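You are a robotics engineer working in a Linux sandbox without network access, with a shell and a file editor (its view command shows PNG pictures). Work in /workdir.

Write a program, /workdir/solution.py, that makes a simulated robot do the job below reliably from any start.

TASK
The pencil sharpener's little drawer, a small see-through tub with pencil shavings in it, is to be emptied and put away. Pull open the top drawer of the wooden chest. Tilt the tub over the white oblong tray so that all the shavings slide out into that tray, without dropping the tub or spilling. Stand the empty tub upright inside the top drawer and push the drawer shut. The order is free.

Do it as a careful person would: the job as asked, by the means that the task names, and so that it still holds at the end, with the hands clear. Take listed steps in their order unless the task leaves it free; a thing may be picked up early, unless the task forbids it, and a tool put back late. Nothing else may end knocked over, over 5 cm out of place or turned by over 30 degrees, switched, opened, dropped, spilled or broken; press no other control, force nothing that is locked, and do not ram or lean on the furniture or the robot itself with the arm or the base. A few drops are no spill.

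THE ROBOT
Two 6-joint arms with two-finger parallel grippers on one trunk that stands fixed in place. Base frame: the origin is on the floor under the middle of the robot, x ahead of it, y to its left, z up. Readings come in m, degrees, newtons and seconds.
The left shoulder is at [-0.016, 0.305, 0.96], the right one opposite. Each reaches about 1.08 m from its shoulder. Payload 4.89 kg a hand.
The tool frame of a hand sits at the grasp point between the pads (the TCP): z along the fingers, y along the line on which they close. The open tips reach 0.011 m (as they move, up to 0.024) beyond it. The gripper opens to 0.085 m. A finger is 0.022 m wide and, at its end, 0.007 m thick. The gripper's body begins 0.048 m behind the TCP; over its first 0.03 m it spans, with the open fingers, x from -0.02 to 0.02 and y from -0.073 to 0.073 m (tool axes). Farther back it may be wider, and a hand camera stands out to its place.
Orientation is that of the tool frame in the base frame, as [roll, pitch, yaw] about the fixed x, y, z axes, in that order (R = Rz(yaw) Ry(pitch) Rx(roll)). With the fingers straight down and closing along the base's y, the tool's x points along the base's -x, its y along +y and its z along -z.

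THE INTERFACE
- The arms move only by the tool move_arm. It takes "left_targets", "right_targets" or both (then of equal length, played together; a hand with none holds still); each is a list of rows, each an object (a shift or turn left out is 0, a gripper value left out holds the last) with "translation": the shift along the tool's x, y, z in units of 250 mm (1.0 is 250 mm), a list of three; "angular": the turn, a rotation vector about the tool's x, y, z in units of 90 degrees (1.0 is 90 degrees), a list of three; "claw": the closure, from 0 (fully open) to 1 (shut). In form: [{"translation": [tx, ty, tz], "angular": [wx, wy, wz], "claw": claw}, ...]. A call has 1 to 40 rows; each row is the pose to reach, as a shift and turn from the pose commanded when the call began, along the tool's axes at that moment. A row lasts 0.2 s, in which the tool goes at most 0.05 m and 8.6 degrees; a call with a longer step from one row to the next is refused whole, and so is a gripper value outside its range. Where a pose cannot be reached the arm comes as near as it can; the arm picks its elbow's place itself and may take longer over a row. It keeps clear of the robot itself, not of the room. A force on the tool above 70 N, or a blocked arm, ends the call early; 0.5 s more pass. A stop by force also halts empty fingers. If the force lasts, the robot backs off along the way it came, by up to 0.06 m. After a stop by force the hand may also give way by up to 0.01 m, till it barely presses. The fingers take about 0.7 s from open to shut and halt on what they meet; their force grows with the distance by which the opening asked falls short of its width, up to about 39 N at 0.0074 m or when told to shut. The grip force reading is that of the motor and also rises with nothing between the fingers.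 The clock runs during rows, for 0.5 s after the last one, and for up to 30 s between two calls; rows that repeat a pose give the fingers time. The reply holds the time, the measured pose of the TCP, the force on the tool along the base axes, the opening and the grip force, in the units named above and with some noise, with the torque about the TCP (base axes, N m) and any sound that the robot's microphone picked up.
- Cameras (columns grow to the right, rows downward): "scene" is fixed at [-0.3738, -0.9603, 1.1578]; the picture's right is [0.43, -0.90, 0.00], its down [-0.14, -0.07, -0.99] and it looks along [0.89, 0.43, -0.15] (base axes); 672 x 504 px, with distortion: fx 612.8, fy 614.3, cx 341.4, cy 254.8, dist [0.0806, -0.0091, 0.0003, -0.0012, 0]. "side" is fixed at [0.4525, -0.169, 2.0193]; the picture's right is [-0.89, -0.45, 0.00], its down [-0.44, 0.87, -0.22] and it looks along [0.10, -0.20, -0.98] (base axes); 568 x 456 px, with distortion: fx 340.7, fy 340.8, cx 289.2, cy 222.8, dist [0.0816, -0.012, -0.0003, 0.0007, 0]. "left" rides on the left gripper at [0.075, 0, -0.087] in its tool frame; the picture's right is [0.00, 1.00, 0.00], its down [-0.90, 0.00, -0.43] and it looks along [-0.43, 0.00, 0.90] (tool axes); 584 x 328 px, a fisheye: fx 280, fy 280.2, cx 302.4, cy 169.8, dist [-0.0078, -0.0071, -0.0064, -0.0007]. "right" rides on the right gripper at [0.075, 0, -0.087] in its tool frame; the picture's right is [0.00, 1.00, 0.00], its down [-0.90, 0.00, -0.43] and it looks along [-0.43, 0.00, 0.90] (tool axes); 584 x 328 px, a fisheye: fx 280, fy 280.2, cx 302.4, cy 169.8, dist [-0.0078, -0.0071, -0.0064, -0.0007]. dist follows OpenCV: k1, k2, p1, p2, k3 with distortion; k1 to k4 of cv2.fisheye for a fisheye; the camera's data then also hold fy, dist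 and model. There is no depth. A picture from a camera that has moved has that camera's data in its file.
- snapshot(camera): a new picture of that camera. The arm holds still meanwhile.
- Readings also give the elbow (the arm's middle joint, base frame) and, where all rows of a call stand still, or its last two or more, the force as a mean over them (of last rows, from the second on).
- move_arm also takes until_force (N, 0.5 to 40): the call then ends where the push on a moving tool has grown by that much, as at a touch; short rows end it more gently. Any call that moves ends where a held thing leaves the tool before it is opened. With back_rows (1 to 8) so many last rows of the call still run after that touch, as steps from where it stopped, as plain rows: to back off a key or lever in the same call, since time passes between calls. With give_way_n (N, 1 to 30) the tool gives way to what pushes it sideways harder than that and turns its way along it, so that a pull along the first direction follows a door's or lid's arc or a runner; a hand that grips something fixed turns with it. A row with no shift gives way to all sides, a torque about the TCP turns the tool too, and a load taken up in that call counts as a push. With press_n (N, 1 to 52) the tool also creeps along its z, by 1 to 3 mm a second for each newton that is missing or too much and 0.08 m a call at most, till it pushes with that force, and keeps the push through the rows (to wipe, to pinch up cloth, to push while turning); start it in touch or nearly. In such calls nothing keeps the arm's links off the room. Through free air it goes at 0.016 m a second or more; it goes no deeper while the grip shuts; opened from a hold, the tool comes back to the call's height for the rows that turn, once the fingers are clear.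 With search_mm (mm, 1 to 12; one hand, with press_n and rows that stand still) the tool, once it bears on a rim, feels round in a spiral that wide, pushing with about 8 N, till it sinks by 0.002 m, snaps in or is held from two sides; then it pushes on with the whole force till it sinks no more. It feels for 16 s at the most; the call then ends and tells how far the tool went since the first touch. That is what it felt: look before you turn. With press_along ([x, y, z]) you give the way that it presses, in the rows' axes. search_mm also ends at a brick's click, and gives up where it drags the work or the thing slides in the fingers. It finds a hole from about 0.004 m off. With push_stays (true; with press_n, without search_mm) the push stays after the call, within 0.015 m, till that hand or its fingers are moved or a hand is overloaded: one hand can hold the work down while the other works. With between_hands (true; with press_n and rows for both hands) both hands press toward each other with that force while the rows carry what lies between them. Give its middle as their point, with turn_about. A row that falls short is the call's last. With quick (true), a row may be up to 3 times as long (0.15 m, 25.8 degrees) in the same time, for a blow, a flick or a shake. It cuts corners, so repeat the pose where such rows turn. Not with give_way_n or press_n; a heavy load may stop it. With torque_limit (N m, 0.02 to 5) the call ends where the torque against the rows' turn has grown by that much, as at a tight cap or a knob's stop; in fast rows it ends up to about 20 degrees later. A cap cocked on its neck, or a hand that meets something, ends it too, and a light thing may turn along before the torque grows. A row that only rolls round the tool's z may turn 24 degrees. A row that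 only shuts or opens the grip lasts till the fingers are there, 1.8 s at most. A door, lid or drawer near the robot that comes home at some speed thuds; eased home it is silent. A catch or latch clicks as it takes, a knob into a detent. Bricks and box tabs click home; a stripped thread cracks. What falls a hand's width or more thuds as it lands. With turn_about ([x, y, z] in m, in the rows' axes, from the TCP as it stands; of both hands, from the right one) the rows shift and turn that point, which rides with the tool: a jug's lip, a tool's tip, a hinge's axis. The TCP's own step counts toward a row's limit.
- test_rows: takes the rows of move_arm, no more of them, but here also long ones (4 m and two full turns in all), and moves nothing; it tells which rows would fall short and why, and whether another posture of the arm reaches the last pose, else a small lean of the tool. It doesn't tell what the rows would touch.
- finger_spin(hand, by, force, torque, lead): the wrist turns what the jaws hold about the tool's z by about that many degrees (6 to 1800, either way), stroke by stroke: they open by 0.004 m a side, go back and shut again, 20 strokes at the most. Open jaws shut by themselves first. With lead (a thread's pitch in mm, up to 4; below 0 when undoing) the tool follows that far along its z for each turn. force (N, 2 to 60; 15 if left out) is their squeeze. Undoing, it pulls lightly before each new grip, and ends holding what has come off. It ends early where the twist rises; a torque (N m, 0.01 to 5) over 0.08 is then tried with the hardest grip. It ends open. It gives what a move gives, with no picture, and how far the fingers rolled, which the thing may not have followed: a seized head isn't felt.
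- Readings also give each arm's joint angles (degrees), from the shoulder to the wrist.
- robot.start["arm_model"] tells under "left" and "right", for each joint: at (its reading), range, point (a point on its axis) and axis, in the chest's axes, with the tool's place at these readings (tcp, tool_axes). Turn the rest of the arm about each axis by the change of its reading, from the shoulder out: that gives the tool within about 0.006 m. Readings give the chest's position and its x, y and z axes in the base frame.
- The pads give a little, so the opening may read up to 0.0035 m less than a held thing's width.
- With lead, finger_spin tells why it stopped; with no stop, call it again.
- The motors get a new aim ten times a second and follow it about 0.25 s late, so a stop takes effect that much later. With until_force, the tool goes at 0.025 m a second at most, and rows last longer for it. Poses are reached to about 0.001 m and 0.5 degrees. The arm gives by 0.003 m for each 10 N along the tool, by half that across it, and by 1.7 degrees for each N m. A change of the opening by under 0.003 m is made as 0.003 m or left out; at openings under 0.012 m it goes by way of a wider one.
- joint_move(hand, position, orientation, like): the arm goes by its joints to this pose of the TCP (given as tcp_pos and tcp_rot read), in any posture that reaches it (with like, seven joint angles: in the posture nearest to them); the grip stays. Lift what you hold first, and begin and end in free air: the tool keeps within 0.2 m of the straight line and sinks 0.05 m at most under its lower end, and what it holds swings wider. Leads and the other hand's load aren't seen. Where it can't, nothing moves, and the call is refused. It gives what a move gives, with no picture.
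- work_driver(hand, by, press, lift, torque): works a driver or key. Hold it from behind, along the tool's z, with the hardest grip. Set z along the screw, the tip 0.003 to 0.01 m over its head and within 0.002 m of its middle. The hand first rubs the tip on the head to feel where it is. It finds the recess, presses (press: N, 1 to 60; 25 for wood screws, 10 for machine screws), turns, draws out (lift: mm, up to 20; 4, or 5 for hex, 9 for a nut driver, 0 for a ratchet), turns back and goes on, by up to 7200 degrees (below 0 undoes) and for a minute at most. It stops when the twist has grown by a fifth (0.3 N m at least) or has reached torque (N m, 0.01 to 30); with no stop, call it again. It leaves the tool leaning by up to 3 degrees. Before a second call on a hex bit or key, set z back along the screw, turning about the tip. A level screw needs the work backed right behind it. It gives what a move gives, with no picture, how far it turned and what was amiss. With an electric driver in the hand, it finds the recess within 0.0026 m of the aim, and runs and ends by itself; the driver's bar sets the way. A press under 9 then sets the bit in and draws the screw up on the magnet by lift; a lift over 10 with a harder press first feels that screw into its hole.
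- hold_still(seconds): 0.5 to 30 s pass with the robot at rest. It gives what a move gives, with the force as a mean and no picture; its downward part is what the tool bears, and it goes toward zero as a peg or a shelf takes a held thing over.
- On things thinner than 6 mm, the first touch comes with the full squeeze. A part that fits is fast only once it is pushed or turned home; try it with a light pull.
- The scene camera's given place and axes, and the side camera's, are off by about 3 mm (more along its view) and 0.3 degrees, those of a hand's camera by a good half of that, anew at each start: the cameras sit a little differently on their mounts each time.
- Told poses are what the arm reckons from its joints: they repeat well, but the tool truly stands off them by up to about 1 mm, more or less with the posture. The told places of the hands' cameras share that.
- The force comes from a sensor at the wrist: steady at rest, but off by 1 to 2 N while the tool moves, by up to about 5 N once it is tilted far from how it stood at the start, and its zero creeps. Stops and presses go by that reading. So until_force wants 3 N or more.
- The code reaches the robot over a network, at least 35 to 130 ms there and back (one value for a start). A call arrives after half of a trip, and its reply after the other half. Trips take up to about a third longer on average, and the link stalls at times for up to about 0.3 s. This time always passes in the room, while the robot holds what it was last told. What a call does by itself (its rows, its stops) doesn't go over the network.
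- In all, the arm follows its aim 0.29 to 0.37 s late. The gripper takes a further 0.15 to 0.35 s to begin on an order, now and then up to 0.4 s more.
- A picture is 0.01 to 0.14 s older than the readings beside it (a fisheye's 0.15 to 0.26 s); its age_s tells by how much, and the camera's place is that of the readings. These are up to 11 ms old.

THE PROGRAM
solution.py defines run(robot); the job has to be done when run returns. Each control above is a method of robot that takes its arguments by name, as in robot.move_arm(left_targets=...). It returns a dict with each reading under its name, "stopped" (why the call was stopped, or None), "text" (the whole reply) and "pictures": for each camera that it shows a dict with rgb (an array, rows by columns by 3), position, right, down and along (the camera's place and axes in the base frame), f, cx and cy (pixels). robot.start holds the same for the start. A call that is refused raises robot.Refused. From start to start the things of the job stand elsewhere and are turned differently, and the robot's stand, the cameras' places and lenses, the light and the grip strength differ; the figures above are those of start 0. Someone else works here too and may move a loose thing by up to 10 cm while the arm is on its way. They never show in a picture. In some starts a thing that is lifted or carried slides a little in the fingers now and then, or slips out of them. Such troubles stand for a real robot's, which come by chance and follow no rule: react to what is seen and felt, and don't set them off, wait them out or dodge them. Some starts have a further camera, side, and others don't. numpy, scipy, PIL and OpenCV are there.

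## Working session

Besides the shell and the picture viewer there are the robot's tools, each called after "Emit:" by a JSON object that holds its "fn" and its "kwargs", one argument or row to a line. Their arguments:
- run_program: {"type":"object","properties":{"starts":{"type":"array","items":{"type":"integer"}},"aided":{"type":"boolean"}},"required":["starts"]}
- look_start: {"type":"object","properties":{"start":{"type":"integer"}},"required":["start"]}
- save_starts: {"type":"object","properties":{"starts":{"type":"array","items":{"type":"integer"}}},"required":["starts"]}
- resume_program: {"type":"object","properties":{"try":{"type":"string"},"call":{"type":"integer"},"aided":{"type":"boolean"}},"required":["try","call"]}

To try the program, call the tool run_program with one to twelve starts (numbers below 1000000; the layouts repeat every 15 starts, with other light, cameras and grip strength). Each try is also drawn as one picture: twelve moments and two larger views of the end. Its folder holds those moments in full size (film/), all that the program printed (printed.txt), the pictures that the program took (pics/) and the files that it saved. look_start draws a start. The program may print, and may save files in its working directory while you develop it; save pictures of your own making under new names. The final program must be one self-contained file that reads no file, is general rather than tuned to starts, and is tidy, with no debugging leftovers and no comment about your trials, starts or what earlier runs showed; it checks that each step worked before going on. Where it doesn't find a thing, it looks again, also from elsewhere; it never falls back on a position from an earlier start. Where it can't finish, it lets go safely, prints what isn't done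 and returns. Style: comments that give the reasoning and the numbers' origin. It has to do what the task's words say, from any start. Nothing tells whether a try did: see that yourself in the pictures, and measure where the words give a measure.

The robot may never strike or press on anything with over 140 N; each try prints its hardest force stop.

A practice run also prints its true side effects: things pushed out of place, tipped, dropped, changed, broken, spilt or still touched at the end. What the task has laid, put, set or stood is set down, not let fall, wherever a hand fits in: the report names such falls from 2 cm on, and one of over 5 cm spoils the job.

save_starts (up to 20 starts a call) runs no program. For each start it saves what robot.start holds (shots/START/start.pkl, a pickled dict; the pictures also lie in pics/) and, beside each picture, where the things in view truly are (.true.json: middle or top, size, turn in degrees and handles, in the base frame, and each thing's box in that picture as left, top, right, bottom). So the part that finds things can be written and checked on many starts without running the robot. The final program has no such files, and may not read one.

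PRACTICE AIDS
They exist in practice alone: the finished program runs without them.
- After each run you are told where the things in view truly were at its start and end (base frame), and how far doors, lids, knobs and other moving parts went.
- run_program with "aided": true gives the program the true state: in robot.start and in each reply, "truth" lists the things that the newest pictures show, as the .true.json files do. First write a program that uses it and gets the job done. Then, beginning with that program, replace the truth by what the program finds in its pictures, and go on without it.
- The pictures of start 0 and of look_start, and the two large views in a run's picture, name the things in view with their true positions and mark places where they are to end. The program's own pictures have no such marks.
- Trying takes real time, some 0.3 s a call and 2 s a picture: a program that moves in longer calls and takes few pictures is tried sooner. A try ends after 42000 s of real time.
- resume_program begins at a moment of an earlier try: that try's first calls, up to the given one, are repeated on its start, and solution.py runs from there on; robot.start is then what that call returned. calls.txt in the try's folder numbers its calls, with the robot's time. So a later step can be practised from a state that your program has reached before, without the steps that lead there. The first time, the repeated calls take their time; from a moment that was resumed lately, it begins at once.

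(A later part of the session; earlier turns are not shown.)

View /workdir/view/a.png

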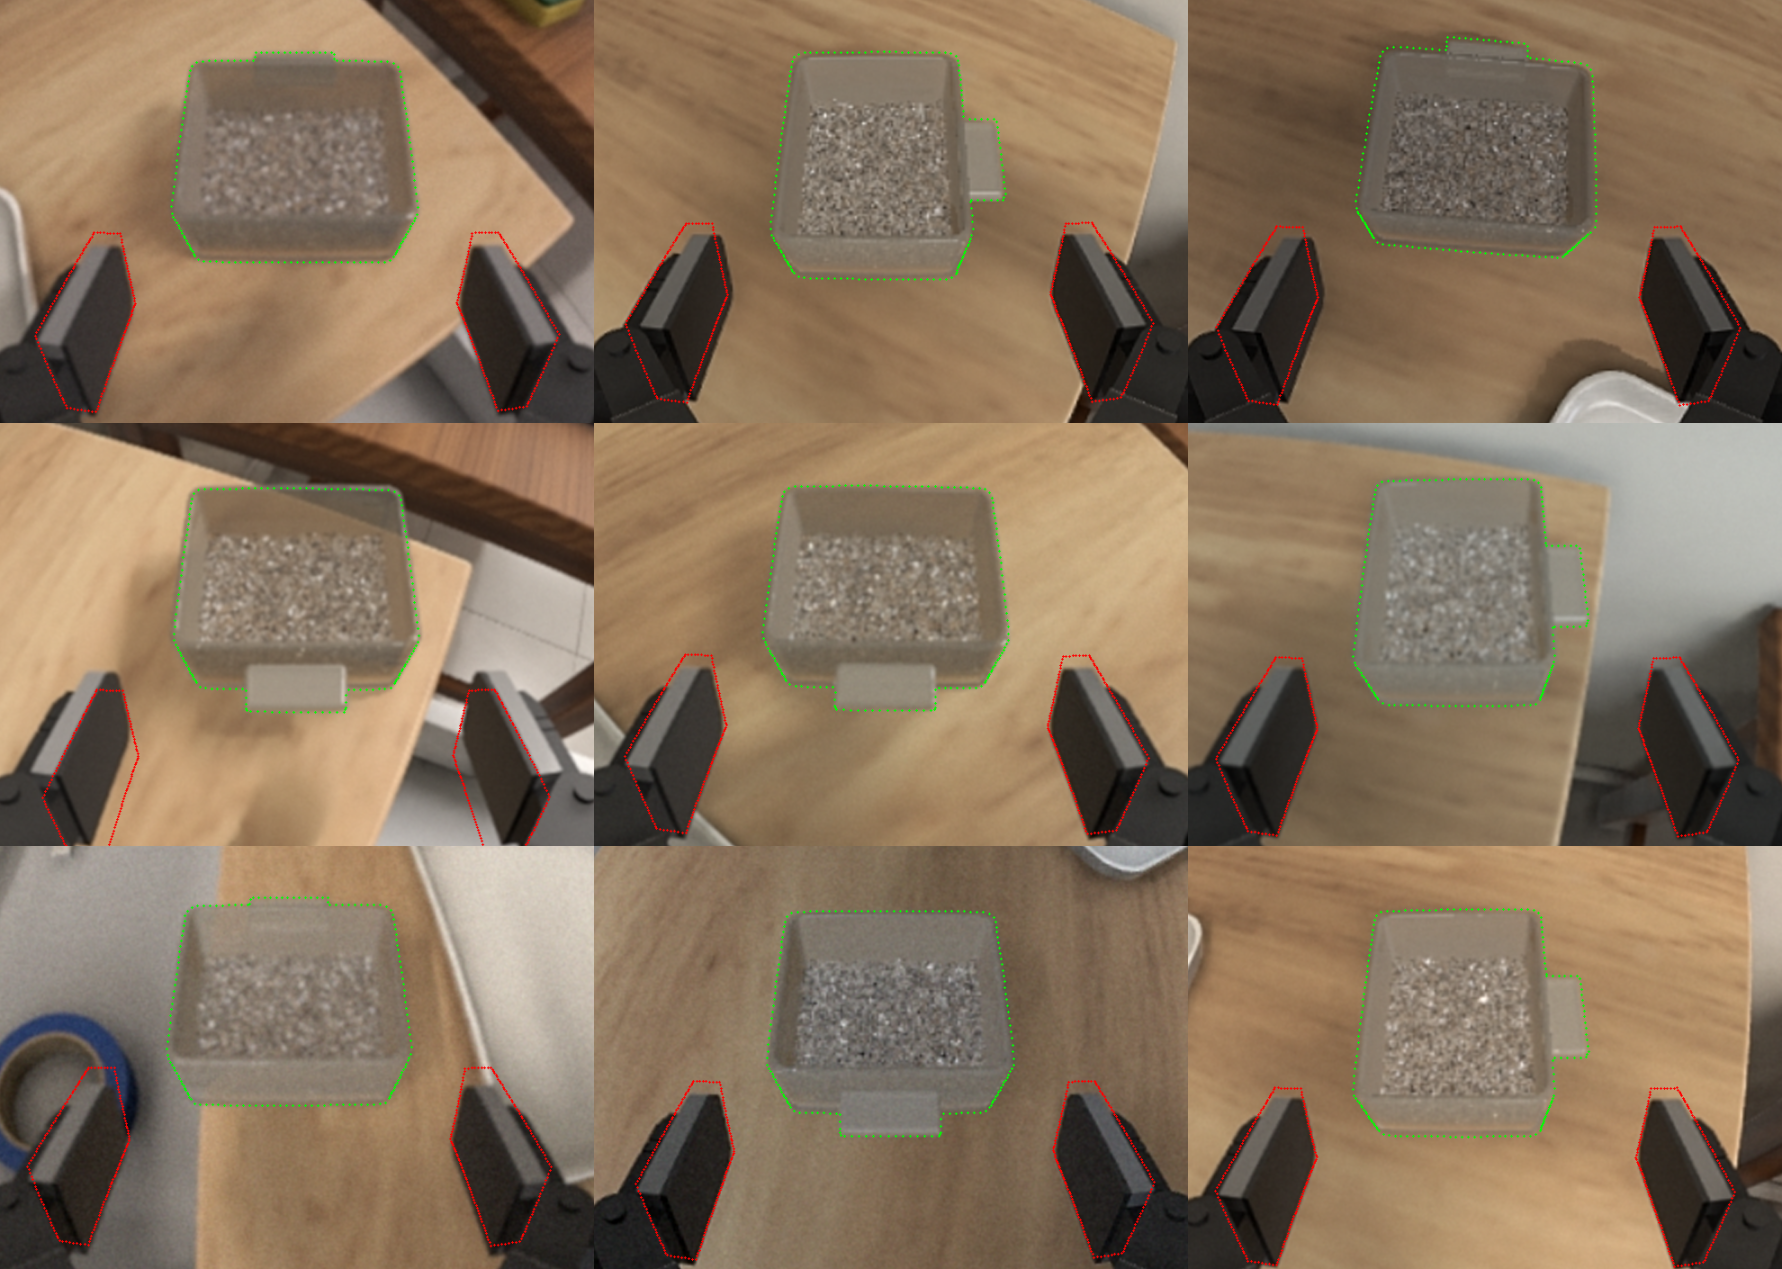

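```bash
cd /workdir && cat src/a_geo.py
```

```text
"""Empty the sharpener's tub into the white tray and put it away in the top drawer.

The chest, tub and tray are found by fitting their known shapes to the pictures.
The chest stands at the edge of the arms' reach and in a corner, so every grip,
the pour and the ways between them are searched for with a model of the arm and
the room. Each thing is looked at again just before it is used, and each step is
checked by the jaws' opening, the wrist's force or a picture.

Lengths are in metres and angles in degrees. A pose is a 4 x 4 matrix.
"""
import itertools

import cv2
import numpy as np
from scipy import ndimage
from scipy.optimize import least_squares
from scipy.spatial.transform import Rotation, Slerp

X, Y, Z = np.eye(3)

# ---------------------------------------------------------------- the things
# Sizes are measured in pictures projected on the things' own planes.
# The chest's frame lies on the floor under the middle of the top drawer's two
# knobs, with x into the chest and y to the left of someone who faces it.
TOP_Z = 0.84
TOP_FRONT, TOP_BACK, TOP_HALF = 0.014, 0.461, 0.398
FACE_X = 0.024                      # the drawers' fronts
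KNOB_Y, KNOB_Z, KNOB_RADIUS = 0.201, 0.75, 0.0165
FRONT_THICK, FRONT_HALF, FRONT_TOP = 0.017, 0.39, 0.807
DRAWER_FLOOR, DRAWER_RIM = 0.717, 0.785
INSIDE_X, INSIDE_HALF = 0.054, 0.343    # the floor begins behind an inner wall
# The tub's frame lies in the middle of its foot; its tab points along -y.
TUB_X, TUB_Y, TUB_HEIGHT = 0.0375, 0.031, 0.04       # half length, half width
TAB_X, TAB_END, TAB_Z = 0.0155, -0.0455, 0.028
TRAY_X, TRAY_Y, TRAY_HEIGHT = 0.0995, 0.0695, 0.016


class Trouble(Exception):
    """A step did not work; the text says what was seen or felt."""


# ------------------------------------------------------------------ geometry
def unit(v):
    v = np.asarray(v, float)
    return v / np.maximum(np.linalg.norm(v, axis=-1, keepdims=True), 1e-12)


def dot(a, b):
    return (a * b).sum(-1)


def shift(v):
    """Poses that shift by the vectors v."""
    v = np.asarray(v, float)
    pose = np.tile(np.eye(4), v.shape[:-1] + (1, 1))
    pose[..., :3, 3] = v
    return pose


def turn(axis, degrees):
    """Poses that turn by the given angles about one axis (Rodrigues' formula)."""
    angle = np.radians(np.asarray(degrees, float))[..., None, None]
    cross = np.zeros((4, 4))
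    cross[:3, :3] = np.cross(np.eye(3), unit(axis))
    return np.eye(4) + np.sin(angle) * cross + (1 - np.cos(angle)) * (cross @ cross)


def axes_pose(place, z, x):
    """Poses from their place and their (orthogonal, unit) z and x axes."""
    pose = shift(place)
    pose[..., :3, :3] = np.stack([x, np.cross(z, x), z], -1)
    return pose


def apply(pose, points):
    """Points (k x 3) of a pose's frame in the outer frame."""
    return np.asarray(points, float) @ np.swapaxes(pose[..., :3, :3], -1, -2) + pose[..., None, :3, 3]


def place(pose):
    return pose[..., :3, 3]


def heading(pose):
    return np.degrees(np.arctan2(pose[..., 1, 0], pose[..., 0, 0]))


def lean(pose):
    return np.degrees(np.arccos(np.clip(pose[..., 2, 2], -1, 1)))


def apart(a, b):
    """Distance and angle between poses."""
    cosine = ((a[..., :3, :3] * b[..., :3, :3]).sum((-1, -2)) - 1) / 2
    return np.linalg.norm(place(a) - place(b), axis=-1), np.degrees(np.arccos(np.clip(cosine, -1, 1)))


def blend(poses, knots, at):
    """Poses in between the given ones, which lie at the rising values knots."""
    out = shift(np.stack([np.interp(at, knots, c) for c in place(poses).T], -1))
    turns = Slerp(knots, Rotation.from_matrix(poses[:, :3, :3]))
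    out[:, :3, :3] = turns(np.clip(at, knots[0], knots[-1])).as_matrix()
    return out


def line(a, b, count=6):
    return blend(np.array([a, b]), [0, 1], np.linspace(0, 1, count))


def grid(*values):
    """All combinations of the values, as one array for each argument."""
    return [g.ravel() for g in np.meshgrid(*values, indexing='ij')]


inverse = np.linalg.inv

# ------------------------------------------------------------------ the arms
# The right arm, from robot.start["arm_model"] turned back to zero readings; the
# left one is its mirror image. The readings' third joint is fixed and left out.
SHOULDER = np.array([0.06, -0.42, 0.96])
UPPER_ARM, FOREARM, WRIST_ASIDE, WRIST_AHEAD, HAND = 0.425, 0.392, 0.134, 0.10, 0.242
MIRROR = {'right': np.array([1.0, 1, 1]), 'left': np.array([1.0, -1, 1])}
OTHER = {'right': 'left', 'left': 'right'}
# The joints' ranges less a margin. The elbow and the fifth joint also keep away
# from where the arm is straight, folded on itself or free to flip its wrist.
LOWEST = np.array([-165, -60, 10, -60, 14, -173.5])
HIGHEST = np.array([165, 107, 150, 267, 162, 173.5])
# At rest an arm points ahead, drawn in, with the fingers down at 1.17 m.
REST = np.array([0, -25, 105, 80, 90, 0.0])


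def joints_for(side, tool):
    """Joint angles for tool poses; out of reach gives a straight elbow."""
    x, z, p = (tool[..., :3, k] * MIRROR[side] for k in (0, 2, 3))
    wrist = p - HAND * z - SHOULDER
    radius = np.maximum(np.hypot(wrist[..., 0], wrist[..., 1]), WRIST_ASIDE)
    q1 = np.arctan2(wrist[..., 1], wrist[..., 0]) - np.arcsin(WRIST_ASIDE / radius)
    out = np.stack([np.cos(q1), np.sin(q1), 0 * q1], -1)
    q5 = np.arccos(np.clip(dot(z, np.cross(Z, out)), -1, 1))
    dip = np.arctan2(-dot(z, out), -z[..., 2])
    a = np.sqrt(radius ** 2 - WRIST_ASIDE ** 2) - WRIST_AHEAD * np.cos(dip)
    b = wrist[..., 2] + WRIST_AHEAD * np.sin(dip)
    cosine = (a * a + b * b - UPPER_ARM ** 2 - FOREARM ** 2) / (2 * UPPER_ARM * FOREARM)
    q3 = np.arccos(np.clip(cosine, -1, 1))
    q2 = np.arctan2(a, b) - np.arctan2(FOREARM * np.sin(q3), UPPER_ARM + FOREARM * np.cos(q3))
    x0 = Z * np.sin(dip)[..., None] - out * np.cos(dip)[..., None]
    q6 = np.arctan2(dot(x, np.cross(z, x0)), dot(x, x0))
    q = np.degrees(np.stack([q1, q2, q3, q2 + q3 - dip, q5, q6], -1))
    q[..., 3] = (q[..., 3] + 76) % 360 - 76     # wraps in the gap of its range
    return q


def arm_at(side, joints):
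    """The tool's pose, and the links as (end, end, radius) from the foot outward."""
    q1, q2, q3, q4, q5, q6 = np.moveaxis(np.radians(joints), -1, 0)[..., None]
    out = X * np.cos(q1) + Y * np.sin(q1)
    aside = np.cross(Z, out)
    foot = SHOULDER + 0 * out
    elbow = foot + UPPER_ARM * (out * np.sin(q2) + Z * np.cos(q2))
    knuckle = elbow + FOREARM * (out * np.sin(q2 + q3) + Z * np.cos(q2 + q3))
    ahead = out * np.cos(q2 + q3 - q4) - Z * np.sin(q2 + q3 - q4)
    wrist = knuckle + WRIST_ASIDE * aside + WRIST_AHEAD * ahead
    z = aside * np.cos(q5) - np.cross(ahead, aside) * np.sin(q5)
    x = -ahead * np.cos(q6) - np.cross(z, ahead) * np.sin(q6)
    links = [(foot - 0.16 * Z, foot + 0.02 * Z, 0.07),
             (foot + 0.145 * aside, elbow + 0.145 * aside, 0.065),
             (elbow + 0.145 * aside, elbow + 0.02 * aside, 0.065),
             (elbow, knuckle - 0.01 * aside, 0.048),
             (knuckle, wrist - 0.115 * ahead, 0.048),
             (wrist - 0.115 * ahead, wrist - 0.015 * z, 0.048),
             (wrist, wrist + 0.19 * z, 0.09)]       # the last one wraps the whole hand
    m = MIRROR[side]
    return axes_pose((wrist + HAND * z) * m, z * m, x * m), [(a * m, b * m, r) for a, b, r in links]


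# The open hand as balls (x, y, z, radius) in the tool's frame, from its outline in
# the pictures: finger pads, knuckles, palm, body, camera and the box opposite.
HAND_BALLS = np.array(
    [(x, y, z, 0.007) for x in (-0.006, 0.006) for y in (-0.048, 0.048) for z in (0.007, -0.016)]
    + [(0, y, z, 0.023) for y in (-0.055, 0.055) for z in (-0.04, -0.07)]
    + [(0, y, -0.075, 0.033) for y in (-0.018, 0.018)]
    + [(0, 0, z, 0.046) for z in (-0.12, -0.16, -0.20)]
    + [(0.08, y, -0.098, 0.022) for y in (-0.008, 0.008)]
    + [(-0.043, 0, -0.10, 0.025)])
# The tub's corners, the middles of its edges and its tab, in its own frame.
TUB_BALLS = np.array(
    [(x * TUB_X, y * TUB_Y, z, 0.001) for x in (-1, 0, 1) for y in (-1, 0, 1)
     for z in (0, TUB_HEIGHT) if x or y] + [(0, TAB_END, TAB_Z, 0.001)])
LINK_MARGIN = 0.012     # the links' shapes are rougher than the hand's


def balls_with(grasp):
    """The hand's balls and, for a grasp (the tool in the tub's frame), the tub's."""
    if grasp is None:
        return HAND_BALLS
    tub = np.column_stack([apply(inverse(grasp), TUB_BALLS[:, :3]), TUB_BALLS[:, 3]])
    return np.vstack([HAND_BALLS, tub])


def box(pose, xs, ys, zs):
    """A box that spans the given ranges in a pose's frame."""
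    low, high = np.sort([xs, ys, zs], axis=1).T
    return inverse(pose @ shift((low + high) / 2)), (high - low) / 2


def box_distance(a_box, points):
    excess = np.abs(apply(a_box[0], points)) - a_box[1]
    return np.linalg.norm(np.maximum(excess, 0), axis=-1) + np.minimum(excess.max(-1), 0)


def link_distance(link, points):
    a, b = link[0][..., None, :], link[1][..., None, :]
    along = np.clip(dot(points - a, b - a) / dot(b - a, b - a), 0, 1)
    return np.linalg.norm(points - a - along[..., None] * (b - a), axis=-1) - link[2]


# The beam that bears both arms, and the mast behind its middle.
BEAM = box(np.eye(4), (-0.12, 0.18), (-0.55, 0.55), (0.72, 0.80))
MAST = box(np.eye(4), (-0.15, 0.0), (-0.06, 0.06), (0.80, 1.70))
SELF_MARGIN = 0.02      # the robot balks before it touches itself


def clearance(side, joints, boxes, grasp=None, idle=REST):
    """For each posture, the least gap to the boxes and to the robot; -1 beyond a joint's range."""
    tool, links = arm_at(side, joints)
    balls = balls_with(grasp)
    points, radii = [apply(tool, balls[:, :3])], list(balls[:, 3])
    for (a, b, radius), count in zip(links[-2:0:-1], (3, 2, 8, 2, 7)):
        points.append(a[..., None, :] + np.linspace(0, 1, count)[:, None] * (b - a)[..., None, :])
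        radii += [radius + LINK_MARGIN] * count
    points, radii = np.concatenate(points, -2), np.array(radii)
    gaps = [(box_distance(b, points) - radii).min(-1) for b in boxes]
    own = [(box_distance(b, points) - radii).min(-1) for b in (BEAM, MAST)]
    own += [(link_distance(link, points) - radii).min(-1) for link in arm_at(OTHER[side], idle)[1]]
    # The hand and the wrist can meet the arm's foot and upper arm, the hand also its forearm.
    for k, count in ((0, len(balls) + 5), (1, len(balls) + 5), (3, len(balls))):
        own.append((link_distance(links[k], points[..., :count, :]) - radii[:count]).min(-1)
                   + (SELF_MARGIN if k == 3 else 0))
    gap = np.min(gaps + [np.min(own, 0) - SELF_MARGIN], 0)
    return np.where(in_range(joints), gap, -1.0)


def in_range(joints):
    return ((joints >= LOWEST) & (joints <= HIGHEST)).all(-1)


def strain(joints):
    """Cost of paths (... x steps x 6): grows near the joints' ends, endless past them or at a jump."""
    room = np.minimum(joints - LOWEST, HIGHEST - joints).min(-2)
    cost = (np.maximum(1 - room / np.array([10, 10, 25, 15, 20, 8]), 0) ** 2).sum(-1)
    jump = np.abs(np.diff(joints, axis=-2)).max((-1, -2), initial=0) > 60
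    return np.where((room.min(-1) < 0) | jump, np.inf, cost)


def path_cost(side, tools, boxes, grasp=None):
    """The strain of a path of tool poses; endless where it would touch something."""
    joints = joints_for(side, tools)
    cost = float(strain(joints))
    return cost if np.isfinite(cost) and clearance(side, joints, boxes, grasp).min() >= 0 else np.inf


def cheapest(costs, limit=None):
    """Indices of the finite costs, the least first."""
    order = np.argsort(costs)[:limit]
    return order[np.isfinite(costs[order])]
```

```bash
cd /workdir && cat src/b_plan.py && cat src/d_arm.py
```

```text
# ------------------------------------------------------------------ the room
class Room:
    """Where the things were last seen."""

    def __init__(self, chest):
        self.chest = chest
        self.opening = 0.0
        self.tub = self.tray = None
        self.contents = []              # boxes round what lies in the open drawer
        # Until the top has been looked at, all of it counts as taken.
        self.clutter = [box(chest, (TOP_FRONT, TOP_BACK), (-TOP_HALF, TOP_HALF), (TOP_Z, TOP_Z + 0.1))]

    def drawer(self):
        return self.chest @ shift(-self.opening * X)

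    def boxes(self, tub=True, drawer_floor=True):
        """What the arm has to keep clear of."""
        chest, drawer = self.chest, self.drawer()
        wide, under = (-FRONT_HALF, FRONT_HALF), DRAWER_FLOOR - 0.05
        boxes = self.clutter + self.contents + [
            box(chest, (TOP_FRONT, TOP_BACK), (-TOP_HALF, TOP_HALF), (TOP_Z - 0.025, TOP_Z)),
            box(chest, (FACE_X, TOP_BACK), (-TOP_HALF, TOP_HALF), (0, TOP_Z)),
            box(chest, (TOP_BACK, 2), (-3, 3), (0, 3)),             # the wall behind
            box(chest, (-3, 2), (0.53, 2), (0, 3)),                 # the wall to the left
            box(chest, (-0.40, 0.5), (-2, -0.56), (0, 0.80)),       # the desk with its things
            box(drawer, (FACE_X, FACE_X + FRONT_THICK), wide, (under, FRONT_TOP)),
            box(drawer, (FACE_X, INSIDE_X), wide, (under, DRAWER_RIM))]
        boxes += [box(drawer, (FACE_X, 0.4), (s * INSIDE_HALF, s * FRONT_HALF), (under, DRAWER_RIM))
                  for s in (-1, 1)]
        if drawer_floor:
            boxes.append(box(drawer, (FACE_X, 0.4), wide, (under, DRAWER_FLOOR)))
        if self.tray is not None:       # its four rims
            for s in (-1, 1):
                boxes.append(box(self.tray, (s * (TRAY_X - 0.008), s * TRAY_X), (-TRAY_Y, TRAY_Y), (0, TRAY_HEIGHT)))
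                boxes.append(box(self.tray, (-TRAY_X, TRAY_X), (s * (TRAY_Y - 0.008), s * TRAY_Y), (0, TRAY_HEIGHT)))
        if tub and self.tub is not None:
            boxes.append(box(self.tub, (-TUB_X, TUB_X), (TAB_END, TUB_Y), (0, TUB_HEIGHT)))
        return boxes


# ------------------------------------------------------------------ planning
def plan_way(side, start, goal, boxes, idle):
    """A free way for the empty hand, as joint angles: straight, else by one or two postures between."""
    def through(*stops):
        return np.vstack([np.linspace(a, b, int(np.abs(b - a).max() / 2) + 2)
                          for a, b in zip(stops, stops[1:])])

    def free(way):
        # Wants a gap of 0.03 m, which near either end may shrink to what that end has.
        gaps = clearance(side, way, boxes, idle=idle)
        gone = np.cumsum(np.r_[0, np.linalg.norm(np.diff(place(arm_at(side, way)[0]), axis=0), axis=1)])
        alone = clearance(side, way, [], idle=idle)
        wanted = np.minimum(gaps[0] + 0.15 * gone, gaps[-1] + 0.15 * (gone[-1] - gone)) - 0.003
        return (alone >= min(alone[0], 0)).all() and (gaps >= np.minimum(np.minimum(wanted, 0.03), alone)).all()

    start = np.clip(start, LOWEST, HIGHEST)
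    random = np.random.default_rng(0)
    for spread in np.r_[0, np.linspace(5, 50, 300)]:
        # Leaning the upper arm back lifts the hand, which is what mostly helps.
        stops = [start + share * (goal - start) + spread * (random.normal(0, 0.4, 6) - np.eye(6)[1])
                 for share in ((0.5,) if random.random() < 0.5 else (0.1, 0.9))]
        way = through(start, *np.clip(stops, LOWEST, HIGHEST), goal)
        if free(way):
            return way
    raise Trouble('found no free way for the %s arm' % side)


# The hand camera in the tool's frame: z is its view and x the picture's right.
CAMERA = axes_pose([0.075, 0, -0.087], unit([-0.43, 0, 0.90]), Y)


def plan_view(side, start, target, distance, boxes, toward=Z):
    """A tool pose whose camera looks at the target, as nearly from the direction toward as it can."""
    bearing, slant, roll = grid(np.arange(0, 360, 15), np.arange(0, 61, 6), np.arange(0, 360, 15))
    cameras = (shift(target) @ turn(Z, bearing) @ turn(Y, 180 + slant) @ turn(Z, roll)
               @ shift(-distance * Z) @ turn(X, -8))    # the target shows above the fingers
    tools = cameras @ inverse(CAMERA)
    joints = joints_for(side, tools)
    off = np.degrees(np.arccos(np.clip(unit(place(cameras) - target) @ unit(toward), -1, 1)))
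    costs = strain(joints[:, None]) + off / 15 + np.abs(joints - start).sum(-1) / 400
    order = cheapest(costs, 600)
    free = order[clearance(side, joints[order], boxes) > 0.015] if len(order) else order
    return (costs[free[0]], tools[free[0]]) if len(free) else (np.inf, None)


PULL = 0.30             # the runners end at 0.343 m
KNOB_STANDOFF = 0.07


def leaning(degrees):
    """The tool with its fingers leaning from straight down toward +x, its camera on top."""
    return turn(Y, -np.asarray(degrees, float)) @ turn(X, 180)


def plan_pull(room):
    """The arm, knob and grasp that open the drawer farthest, and how far that is."""
    # The drawer is as high as the robot's beam and has to stop short of it.
    front = [(FACE_X, y, KNOB_Z) for y in np.linspace(-FRONT_HALF, FRONT_HALF, 79)]
    front += [(-0.008, y, KNOB_Z) for y in (-KNOB_Y, KNOB_Y)]
    steps = np.arange(0, PULL + 0.001, 0.01)
    drawers = room.chest @ shift(-steps[:, None] * X)
    drawers = drawers[np.cumprod(box_distance(BEAM, apply(drawers, front)).min(-1) > 0.018) > 0]
    shut = Room(room.chest)
    shut.tub, shut.tray, shut.clutter = room.tub, room.tray, room.clutter
    boxes, best = shut.boxes(), (np.inf,)
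    for side, y, tilt, roll, flip in itertools.product(
            MIRROR, (-KNOB_Y, KNOB_Y), (32, 40, 50, 65), (0, -25, 25, -50, 50), (180, 0)):
        # The jaws close across the knob's head. Shut that far, their pads' middle lies
        # 0.007 m beyond the TCP, and their tips then stay clear of the drawer's front.
        grasp = shift([0, y, KNOB_Z]) @ turn(X, roll) @ leaning(tilt) @ turn(Z, flip) @ shift(-0.007 * Z)
        tools = drawers @ grasp
        cost = path_cost(side, line(tools[0] @ shift(-KNOB_STANDOFF * Z), tools[0]), boxes)
        if not np.isfinite(cost):
            continue
        joints = joints_for(side, np.stack([tools, tools @ shift(-KNOB_STANDOFF * Z)]))
        count = int(np.cumprod((clearance(side, joints, boxes) >= 0).all(0)).sum())
        if count:
            cost += strain(joints[:, :count]).max() + 40 * (PULL - steps[count - 1])
            cost += abs(tilt - 50) / 40 + abs(roll) / 60
            best = min(best, (cost, side, y, grasp, steps[count - 1]), key=lambda b: b[0])
    if not np.isfinite(best[0]):
        raise Trouble('neither arm reaches a knob of the top drawer')
    return best[1:]


TUB_STANDOFF = 0.075
CARRY_Z = TOP_Z + TRAY_HEIGHT + 0.016       # the tub's foot just clears the tray's rim
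# Tilts of the tub. The shavings slide from a slope of about 30 degrees on, which puts their
# flow between the first two. A corner's groove holds the last ones up to a slope of 40 degrees,
# so the pour goes on to 50 wherever the arm reaches that far.
FLOW_BEGINS, FLOW_ENDS, POUR_ENDS = 78, 116, (140, 130)


def tub_grasp(bearing, tilt):
    """The tool in the tub's frame, its jaws round the outside, pointing along the bearing.

    Pointing across the tub they take its two short walls (0.076 m); pointing along it, a
    long wall and the tab's end (0.078 m). The hand leans, so that it is still above the
    top after the pour's turn, and so that its camera looks into the tub.
    """
    middle = (0, (TAB_END + TUB_Y) / 2, TAB_Z - 0.001) if bearing % 180 == 0 else (0, 0, 0.022)
    return shift(middle) @ turn(Z, bearing) @ shift(-0.002 * X) @ leaning(tilt)


def approach(tool):
    return line(tool @ shift(-TUB_STANDOFF * Z), tool)


def upright(tub):
    return shift(place(tub)) @ turn(Z, heading(tub))


def at_height(pose, z):
    return shift((z - place(pose)[..., 2:]) * Z) @ pose


def plan_carry(side, grasp, start, goal, boxes):
    """Tub poses from a nearly upright pose to an upright one, and their cost: as low as is free."""
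    swing = (heading(goal) - heading(start) + 180) % 360 - 180
    share = np.linspace(0, 1, 25)
    a, b = place(start), place(goal)
    righting = line(inverse(upright(start)) @ start, np.eye(4), len(share))
    inward = unit((SHOULDER * MIRROR[side] - (a + b) / 2) * (X + Y))
    for rise, bow, angle in itertools.product((0, 0.03, 0.075), (0, 0.06, 0.14),
                                              (swing, swing - np.copysign(360, swing))):
        # A bow toward the shoulder gives the wrist room to come round.
        places = a + share[:, None] * (b - a) + bow * np.sin(np.pi * share)[:, None] * inward
        over = at_height(shift(places) @ turn(Z, heading(start) + share * angle), max(a[2], b[2]) + rise) @ righting
        tubs = np.concatenate([line(start, over[0], 3), over, line(over[-1], goal, 3)])
        cost = path_cost(side, tubs @ grasp, boxes, grasp)
        if np.isfinite(cost):
            return cost / 2 + 15 * rise + 5 * bow + abs(angle) / 300, tubs
    return np.inf, None


def pour_poses(grasp, aside, tilts):
    """Tub poses that pour toward +x with the lip over the origin, each as low as the hand allows.

    The lip is the wall away from the hand or, turned aside from that, one of its corners.
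    Also gives the lip's heights above the top.
    """
    ahead = np.degrees(np.arctan2(grasp[0, 1], -grasp[1, 1]))
    bearing = 90 * np.round(ahead / 90) + aside
    way = np.array([np.cos(np.radians(bearing)), np.sin(np.radians(bearing))])
    lip = np.r_[np.clip(2 * way, -1, 1) * (TUB_X, TUB_Y), TUB_HEIGHT]
    tubs = turn(Y, tilts) @ turn(Z, -bearing) @ shift(-lip)
    balls = balls_with(grasp)
    lowest = (apply(tubs @ grasp, balls[:, :3])[..., 2] - balls[:, 3]).min(-1)
    # All stays over the tray's rim and, late in the pour, over a heap of 0.03 m.
    heights = np.interp(tilts, [FLOW_BEGINS, FLOW_ENDS], [CARRY_Z - TOP_Z, 0.036]) - lowest
    return shift(heights[:, None] * Z) @ tubs, heights


def plan_pour(side, grasp, start, room, last):
    """The cheapest pour up to the last tilt for a tub held at start: cost, way there, tilts and tub poses."""
    boxes = room.boxes(tub=False)
    tilts = np.linspace(0, last, 29)
    # Poured on one spot the shavings would stand higher than the tray's rim, so they are strewn
    # along it, either way: about its middle or, in a far tray, nearer, yet 0.04 m from the rim.
    # They land 0.013 m ahead of the lip.
    near = unit((SHOULDER * MIRROR[side] - place(room.tray)) @ room.tray[:3, :3] * (X + Y))
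    nearer, way, facing, sweep = grid((0, 0.012, 0.025, 0.045), (-1, 1), np.arange(0, 360, 10), np.arange(-120, 121, 30))
    along = np.outer(way, np.interp(tilts, (FLOW_BEGINS, FLOW_ENDS), (-0.033, 0.033)))
    limit = np.array([TRAY_X - 0.042, TRAY_Y - 0.042, 0])
    spots = np.clip(nearer[:, None, None] * near + along[..., None] * X, -limit, limit)
    frames = room.tray @ shift(spots) @ turn(Z, facing[:, None] + sweep[:, None] * tilts / last) @ shift(-0.013 * X)
    pours, costs = [], []
    for aside in (0, -25, 25, -45, 45, -60, 60):    # beyond 60 degrees they would run over a finger
        tubs, heights = pour_poses(grasp, aside, tilts)
        some = joints_for(side, frames[:, ::7] @ (tubs[::7] @ grasp))
        hopeful = ((some > LOWEST - 8) & (some < HIGHEST + 8)).all((-1, -2))
        tubs = frames[hopeful] @ tubs
        # With the hand near level the forearm's end hangs below it. Where that is over
        # the top, the tub has to be held higher by as much.
        *ends, radius = arm_at(side, joints_for(side, tubs @ grasp))[1][4]
        lack = TOP_Z + radius + LINK_MARGIN + 0.003 - np.min(ends, 0)[..., 2]
        for rise in (0 * lack, np.maximum(lack, 0), np.maximum(lack + TRAY_HEIGHT, 0.02 * tilts / last)):
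            fall = (heights + rise)[:, (tilts > FLOW_BEGINS) & (tilts < FLOW_ENDS)].mean(-1)
            pours.append(shift(rise[..., None] * Z) @ tubs)
            costs.append(strain(joints_for(side, pours[-1] @ grasp)) + 25 * (fall - 0.04) + rise.max(-1)
                         + (2000 * nearer ** 2 + np.abs(sweep) / 150)[hopeful])
    pours, costs, best = np.concatenate(pours), np.concatenate(costs), (np.inf, None, tilts, None)
    order = cheapest(costs, 4000)
    for step in (-1, -6, 0):            # most fail at one of these, and that is quickly seen
        order = order[clearance(side, joints_for(side, pours[order, step] @ grasp), boxes, grasp) >= 0]
    carries = {}
    for k in order:
        if costs[k] >= best[0] - 0.2 or len(carries) > 40:
            break
        key = pours[k, 0].round(3).tobytes()
        if costs[k] + carries.get(key, (0,))[0] < best[0] and np.isfinite(path_cost(side, pours[k] @ grasp, boxes, grasp)):
            if key not in carries:
                carries[key] = plan_carry(side, grasp, start, pours[k, 0], boxes)
            best = min(best, (costs[k] + carries[key][0], carries[key][1], tilts, pours[k]), key=lambda b: b[0])
    return best


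def lifted(tub):
    """A held tub's pose once its lowest point is at the carrying height."""
    return shift((CARRY_Z - apply(tub, TUB_BALLS[:, :3])[:, 2].min()) * Z) @ tub


def plan_take(side, grasp, room):
    """Cost and tool pose for taking the tub with a grasp.

    With the camera on top and the fingers pointing straight away from the shoulder, the last
    joint would be in the gap of its range. Then the hand comes rolled by a few degrees, which
    costs 3 mm of the opening at most, and the jaws turn the tub as they shut.
    """
    for roll in (0, -2, 2, -3.5, 3.5, -5, 5, -6, 6, -7, 7, -8, 8):
        tool = room.tub @ grasp @ turn(Z, roll)
        tools = np.concatenate([approach(tool), line(tool, lifted(tool @ inverse(grasp)) @ grasp)])
        cost = path_cost(side, tools, room.boxes(tub=False))
        if np.isfinite(cost):
            return cost + 0.3 * abs(roll), tool
    return np.inf, None


def tub_grasps(room):
    """All free grasps of the tub as (cost, side, grasp, tool), the cheapest first."""
    found = []
    for side, bearing, tilt in itertools.product(MIRROR, (0, 90, 180, 270), (38, 46, 54, 62)):
        grasp = tub_grasp(bearing, tilt)
        cost, tool = plan_take(side, grasp, room)
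        if tool is not None:    # two walls hold better than a wall and the tab
            found.append((cost + 1.0 * (bearing % 180 == 0) + abs(tilt - 54) / 40, side, grasp, tool))
    return sorted(found, key=lambda f: f[0])


def plan_pick(room):
    """The arm and grasp that take the tub, pour it and put it away at the least cost."""
    best, grasps = (np.inf, None, None), tub_grasps(room)
    for (last, penalty), (cost, side, grasp, tool) in itertools.product(zip(POUR_ENDS, (0, 3)), grasps):
        if cost + penalty + 0.3 < best[0]:      # a smaller gain is not worth the search
            pouring, _, _, tubs = plan_pour(side, grasp, lifted(tool @ inverse(grasp)), room, last)
            if cost + penalty + pouring < best[0] and plan_stow(side, grasp, tubs[0], room)[0] is not None:
                best = cost + penalty + pouring, side, grasp
    return best


def plan_stow(side, grasp, start, room):
    """The way to above the roomiest place in the open drawer, and the tub's pose on its floor."""
    boxes = room.boxes(tub=False)
    x, y, facing = grid(np.arange(0.115, room.opening - 0.02, 0.01), np.arange(-0.27, 0.28, 0.03), np.arange(0, 360, 15))
    tubs = room.drawer() @ shift(np.column_stack([x, y, 0 * x + DRAWER_FLOOR])) @ turn(Z, facing)
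    low = at_height(tubs, DRAWER_FLOOR + 0.005) @ grasp
    stages = [at_height(tubs, z) @ grasp for z in np.linspace(CARRY_Z, DRAWER_FLOOR + 0.005, 7)]
    joints = joints_for(side, np.stack(stages + [low @ shift(-0.03 * Z)], 1))
    costs = strain(joints) + np.linalg.norm(place(tubs) - place(start), axis=-1)
    costs += np.abs(joints[:, 0] - joints_for(side, start @ grasp)).max(-1) / 200
    walls = room.boxes(tub=False, drawer_floor=False)
    order = cheapest(costs)
    order = order[clearance(side, joints[order, -2], walls, grasp) > 0.004]
    gaps = clearance(side, joints[order], walls, grasp).min(-1)
    costs = np.where(gaps > 0.004, costs[order] + 100 * np.maximum(0.03 - gaps, 0), np.inf)
    tried = set()
    for k in order[cheapest(costs)]:
        if (y[k], facing[k]) not in tried:
            tried.add((y[k], facing[k]))
            way = plan_carry(side, grasp, start, at_height(tubs[k], CARRY_Z), boxes)[1]
            if way is not None:
                return way, tubs[k]
    return None, None


# -------------------------------------------------------------------- moving
class Arms:
    """Moves either arm along paths of tool poses and keeps the newest readings."""

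    def __init__(self, robot):
        self.robot, self.reading = robot, robot.start

    def tool(self, side):
        pose = shift(self.reading[side + '_tcp_pos'])
        pose[:3, :3] = Rotation.from_euler('xyz', self.reading[side + '_tcp_rot'], degrees=True).as_matrix()
        return pose

    def joints(self, side):
        return np.delete(np.array(self.reading[side + '_joint angles'], float), 2)

    def width(self, side):
        return self.reading[side + '_width']

    def force(self, side):
        return np.array(self.reading[side + '_contact_force'], float)

    def picture(self, camera):
        return self.robot.snapshot(camera=camera)['pictures'][camera]

    def send(self, side, rows, **options):
        self.reading = self.robot.move_arm(**{side + '_targets': rows}, **options)
        return self.reading['stopped']

    def grip(self, side, claw):
        self.send(side, [{'claw': claw}] * 2)

    def wait(self, seconds):
        self.reading = self.robot.hold_still(seconds=seconds)

    def follow(self, side, tools, step=0.04, degrees=7.0, **options):
        """Go through the tool poses, a row by so much at most; tells why it was stopped, if so."""
        tools = np.concatenate([self.tool(side)[None], np.reshape(tools, (-1, 4, 4))])
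        far, angle = apart(tools[:-1], tools[1:])
        swing = np.abs(np.diff(np.unwrap(joints_for(side, tools), period=360, axis=0), axis=0)).max(-1)
        knots = np.cumsum(np.r_[0, np.max([far / step, angle / degrees, swing / (1.3 * degrees)], 0) + 1e-6])
        for begin, end in itertools.pairwise(np.linspace(0, knots[-1], int(knots[-1] / 35) + 2)):
            # Each call speeds up and slows down over two rows, and its last row lets the arm settle.
            count = int(end - begin) + 3
            speeds = np.minimum(np.minimum(np.arange(1, count + 1), np.arange(count, 0, -1)), 3)
            at = begin + (end - begin) * np.r_[np.cumsum(speeds) / speeds.sum(), 1]
            rows = [{'translation': (place(pose) / 0.25).tolist(),
                     'angular': (Rotation.from_matrix(pose[:3, :3]).as_rotvec(degrees=True) / 90).tolist()}
                    for pose in inverse(self.tool(side)) @ blend(tools, knots, at)]
            stopped = self.send(side, rows, **options)
            if stopped:
                return stopped
            far, angle = apart(self.tool(side), blend(tools, knots, [end])[0])
            if (far > 0.012 or angle > 4) and 'give_way_n' not in options:
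                return 'it fell short by %.3f m and %.0f degrees' % (far, angle)
        return None

    def go(self, side, tools, *pace, **options):
        """As follow, where nothing is expected in the way."""
        stopped = self.follow(side, tools, *pace, **options)
        if stopped:
            raise Trouble('the %s arm stopped: %s' % (side, stopped))

    def travel(self, side, tool, boxes):
        """Take the empty hand to a pose by a free way, with the other arm at rest."""
        self.rest(OTHER[side], boxes)
        self._by_joints(side, joints_for(side, tool), boxes)

    def rest(self, side, boxes):
        if np.abs(self.joints(side) - REST)[:5].max() > 4:
            self._by_joints(side, np.r_[REST[:5], np.clip(self.joints(side)[5], -160, 160)], boxes)

    def _by_joints(self, side, goal, boxes):
        way = plan_way(side, self.joints(side), goal, boxes, self.joints(OTHER[side]))
        self.go(side, arm_at(side, way[1:])[0])
```

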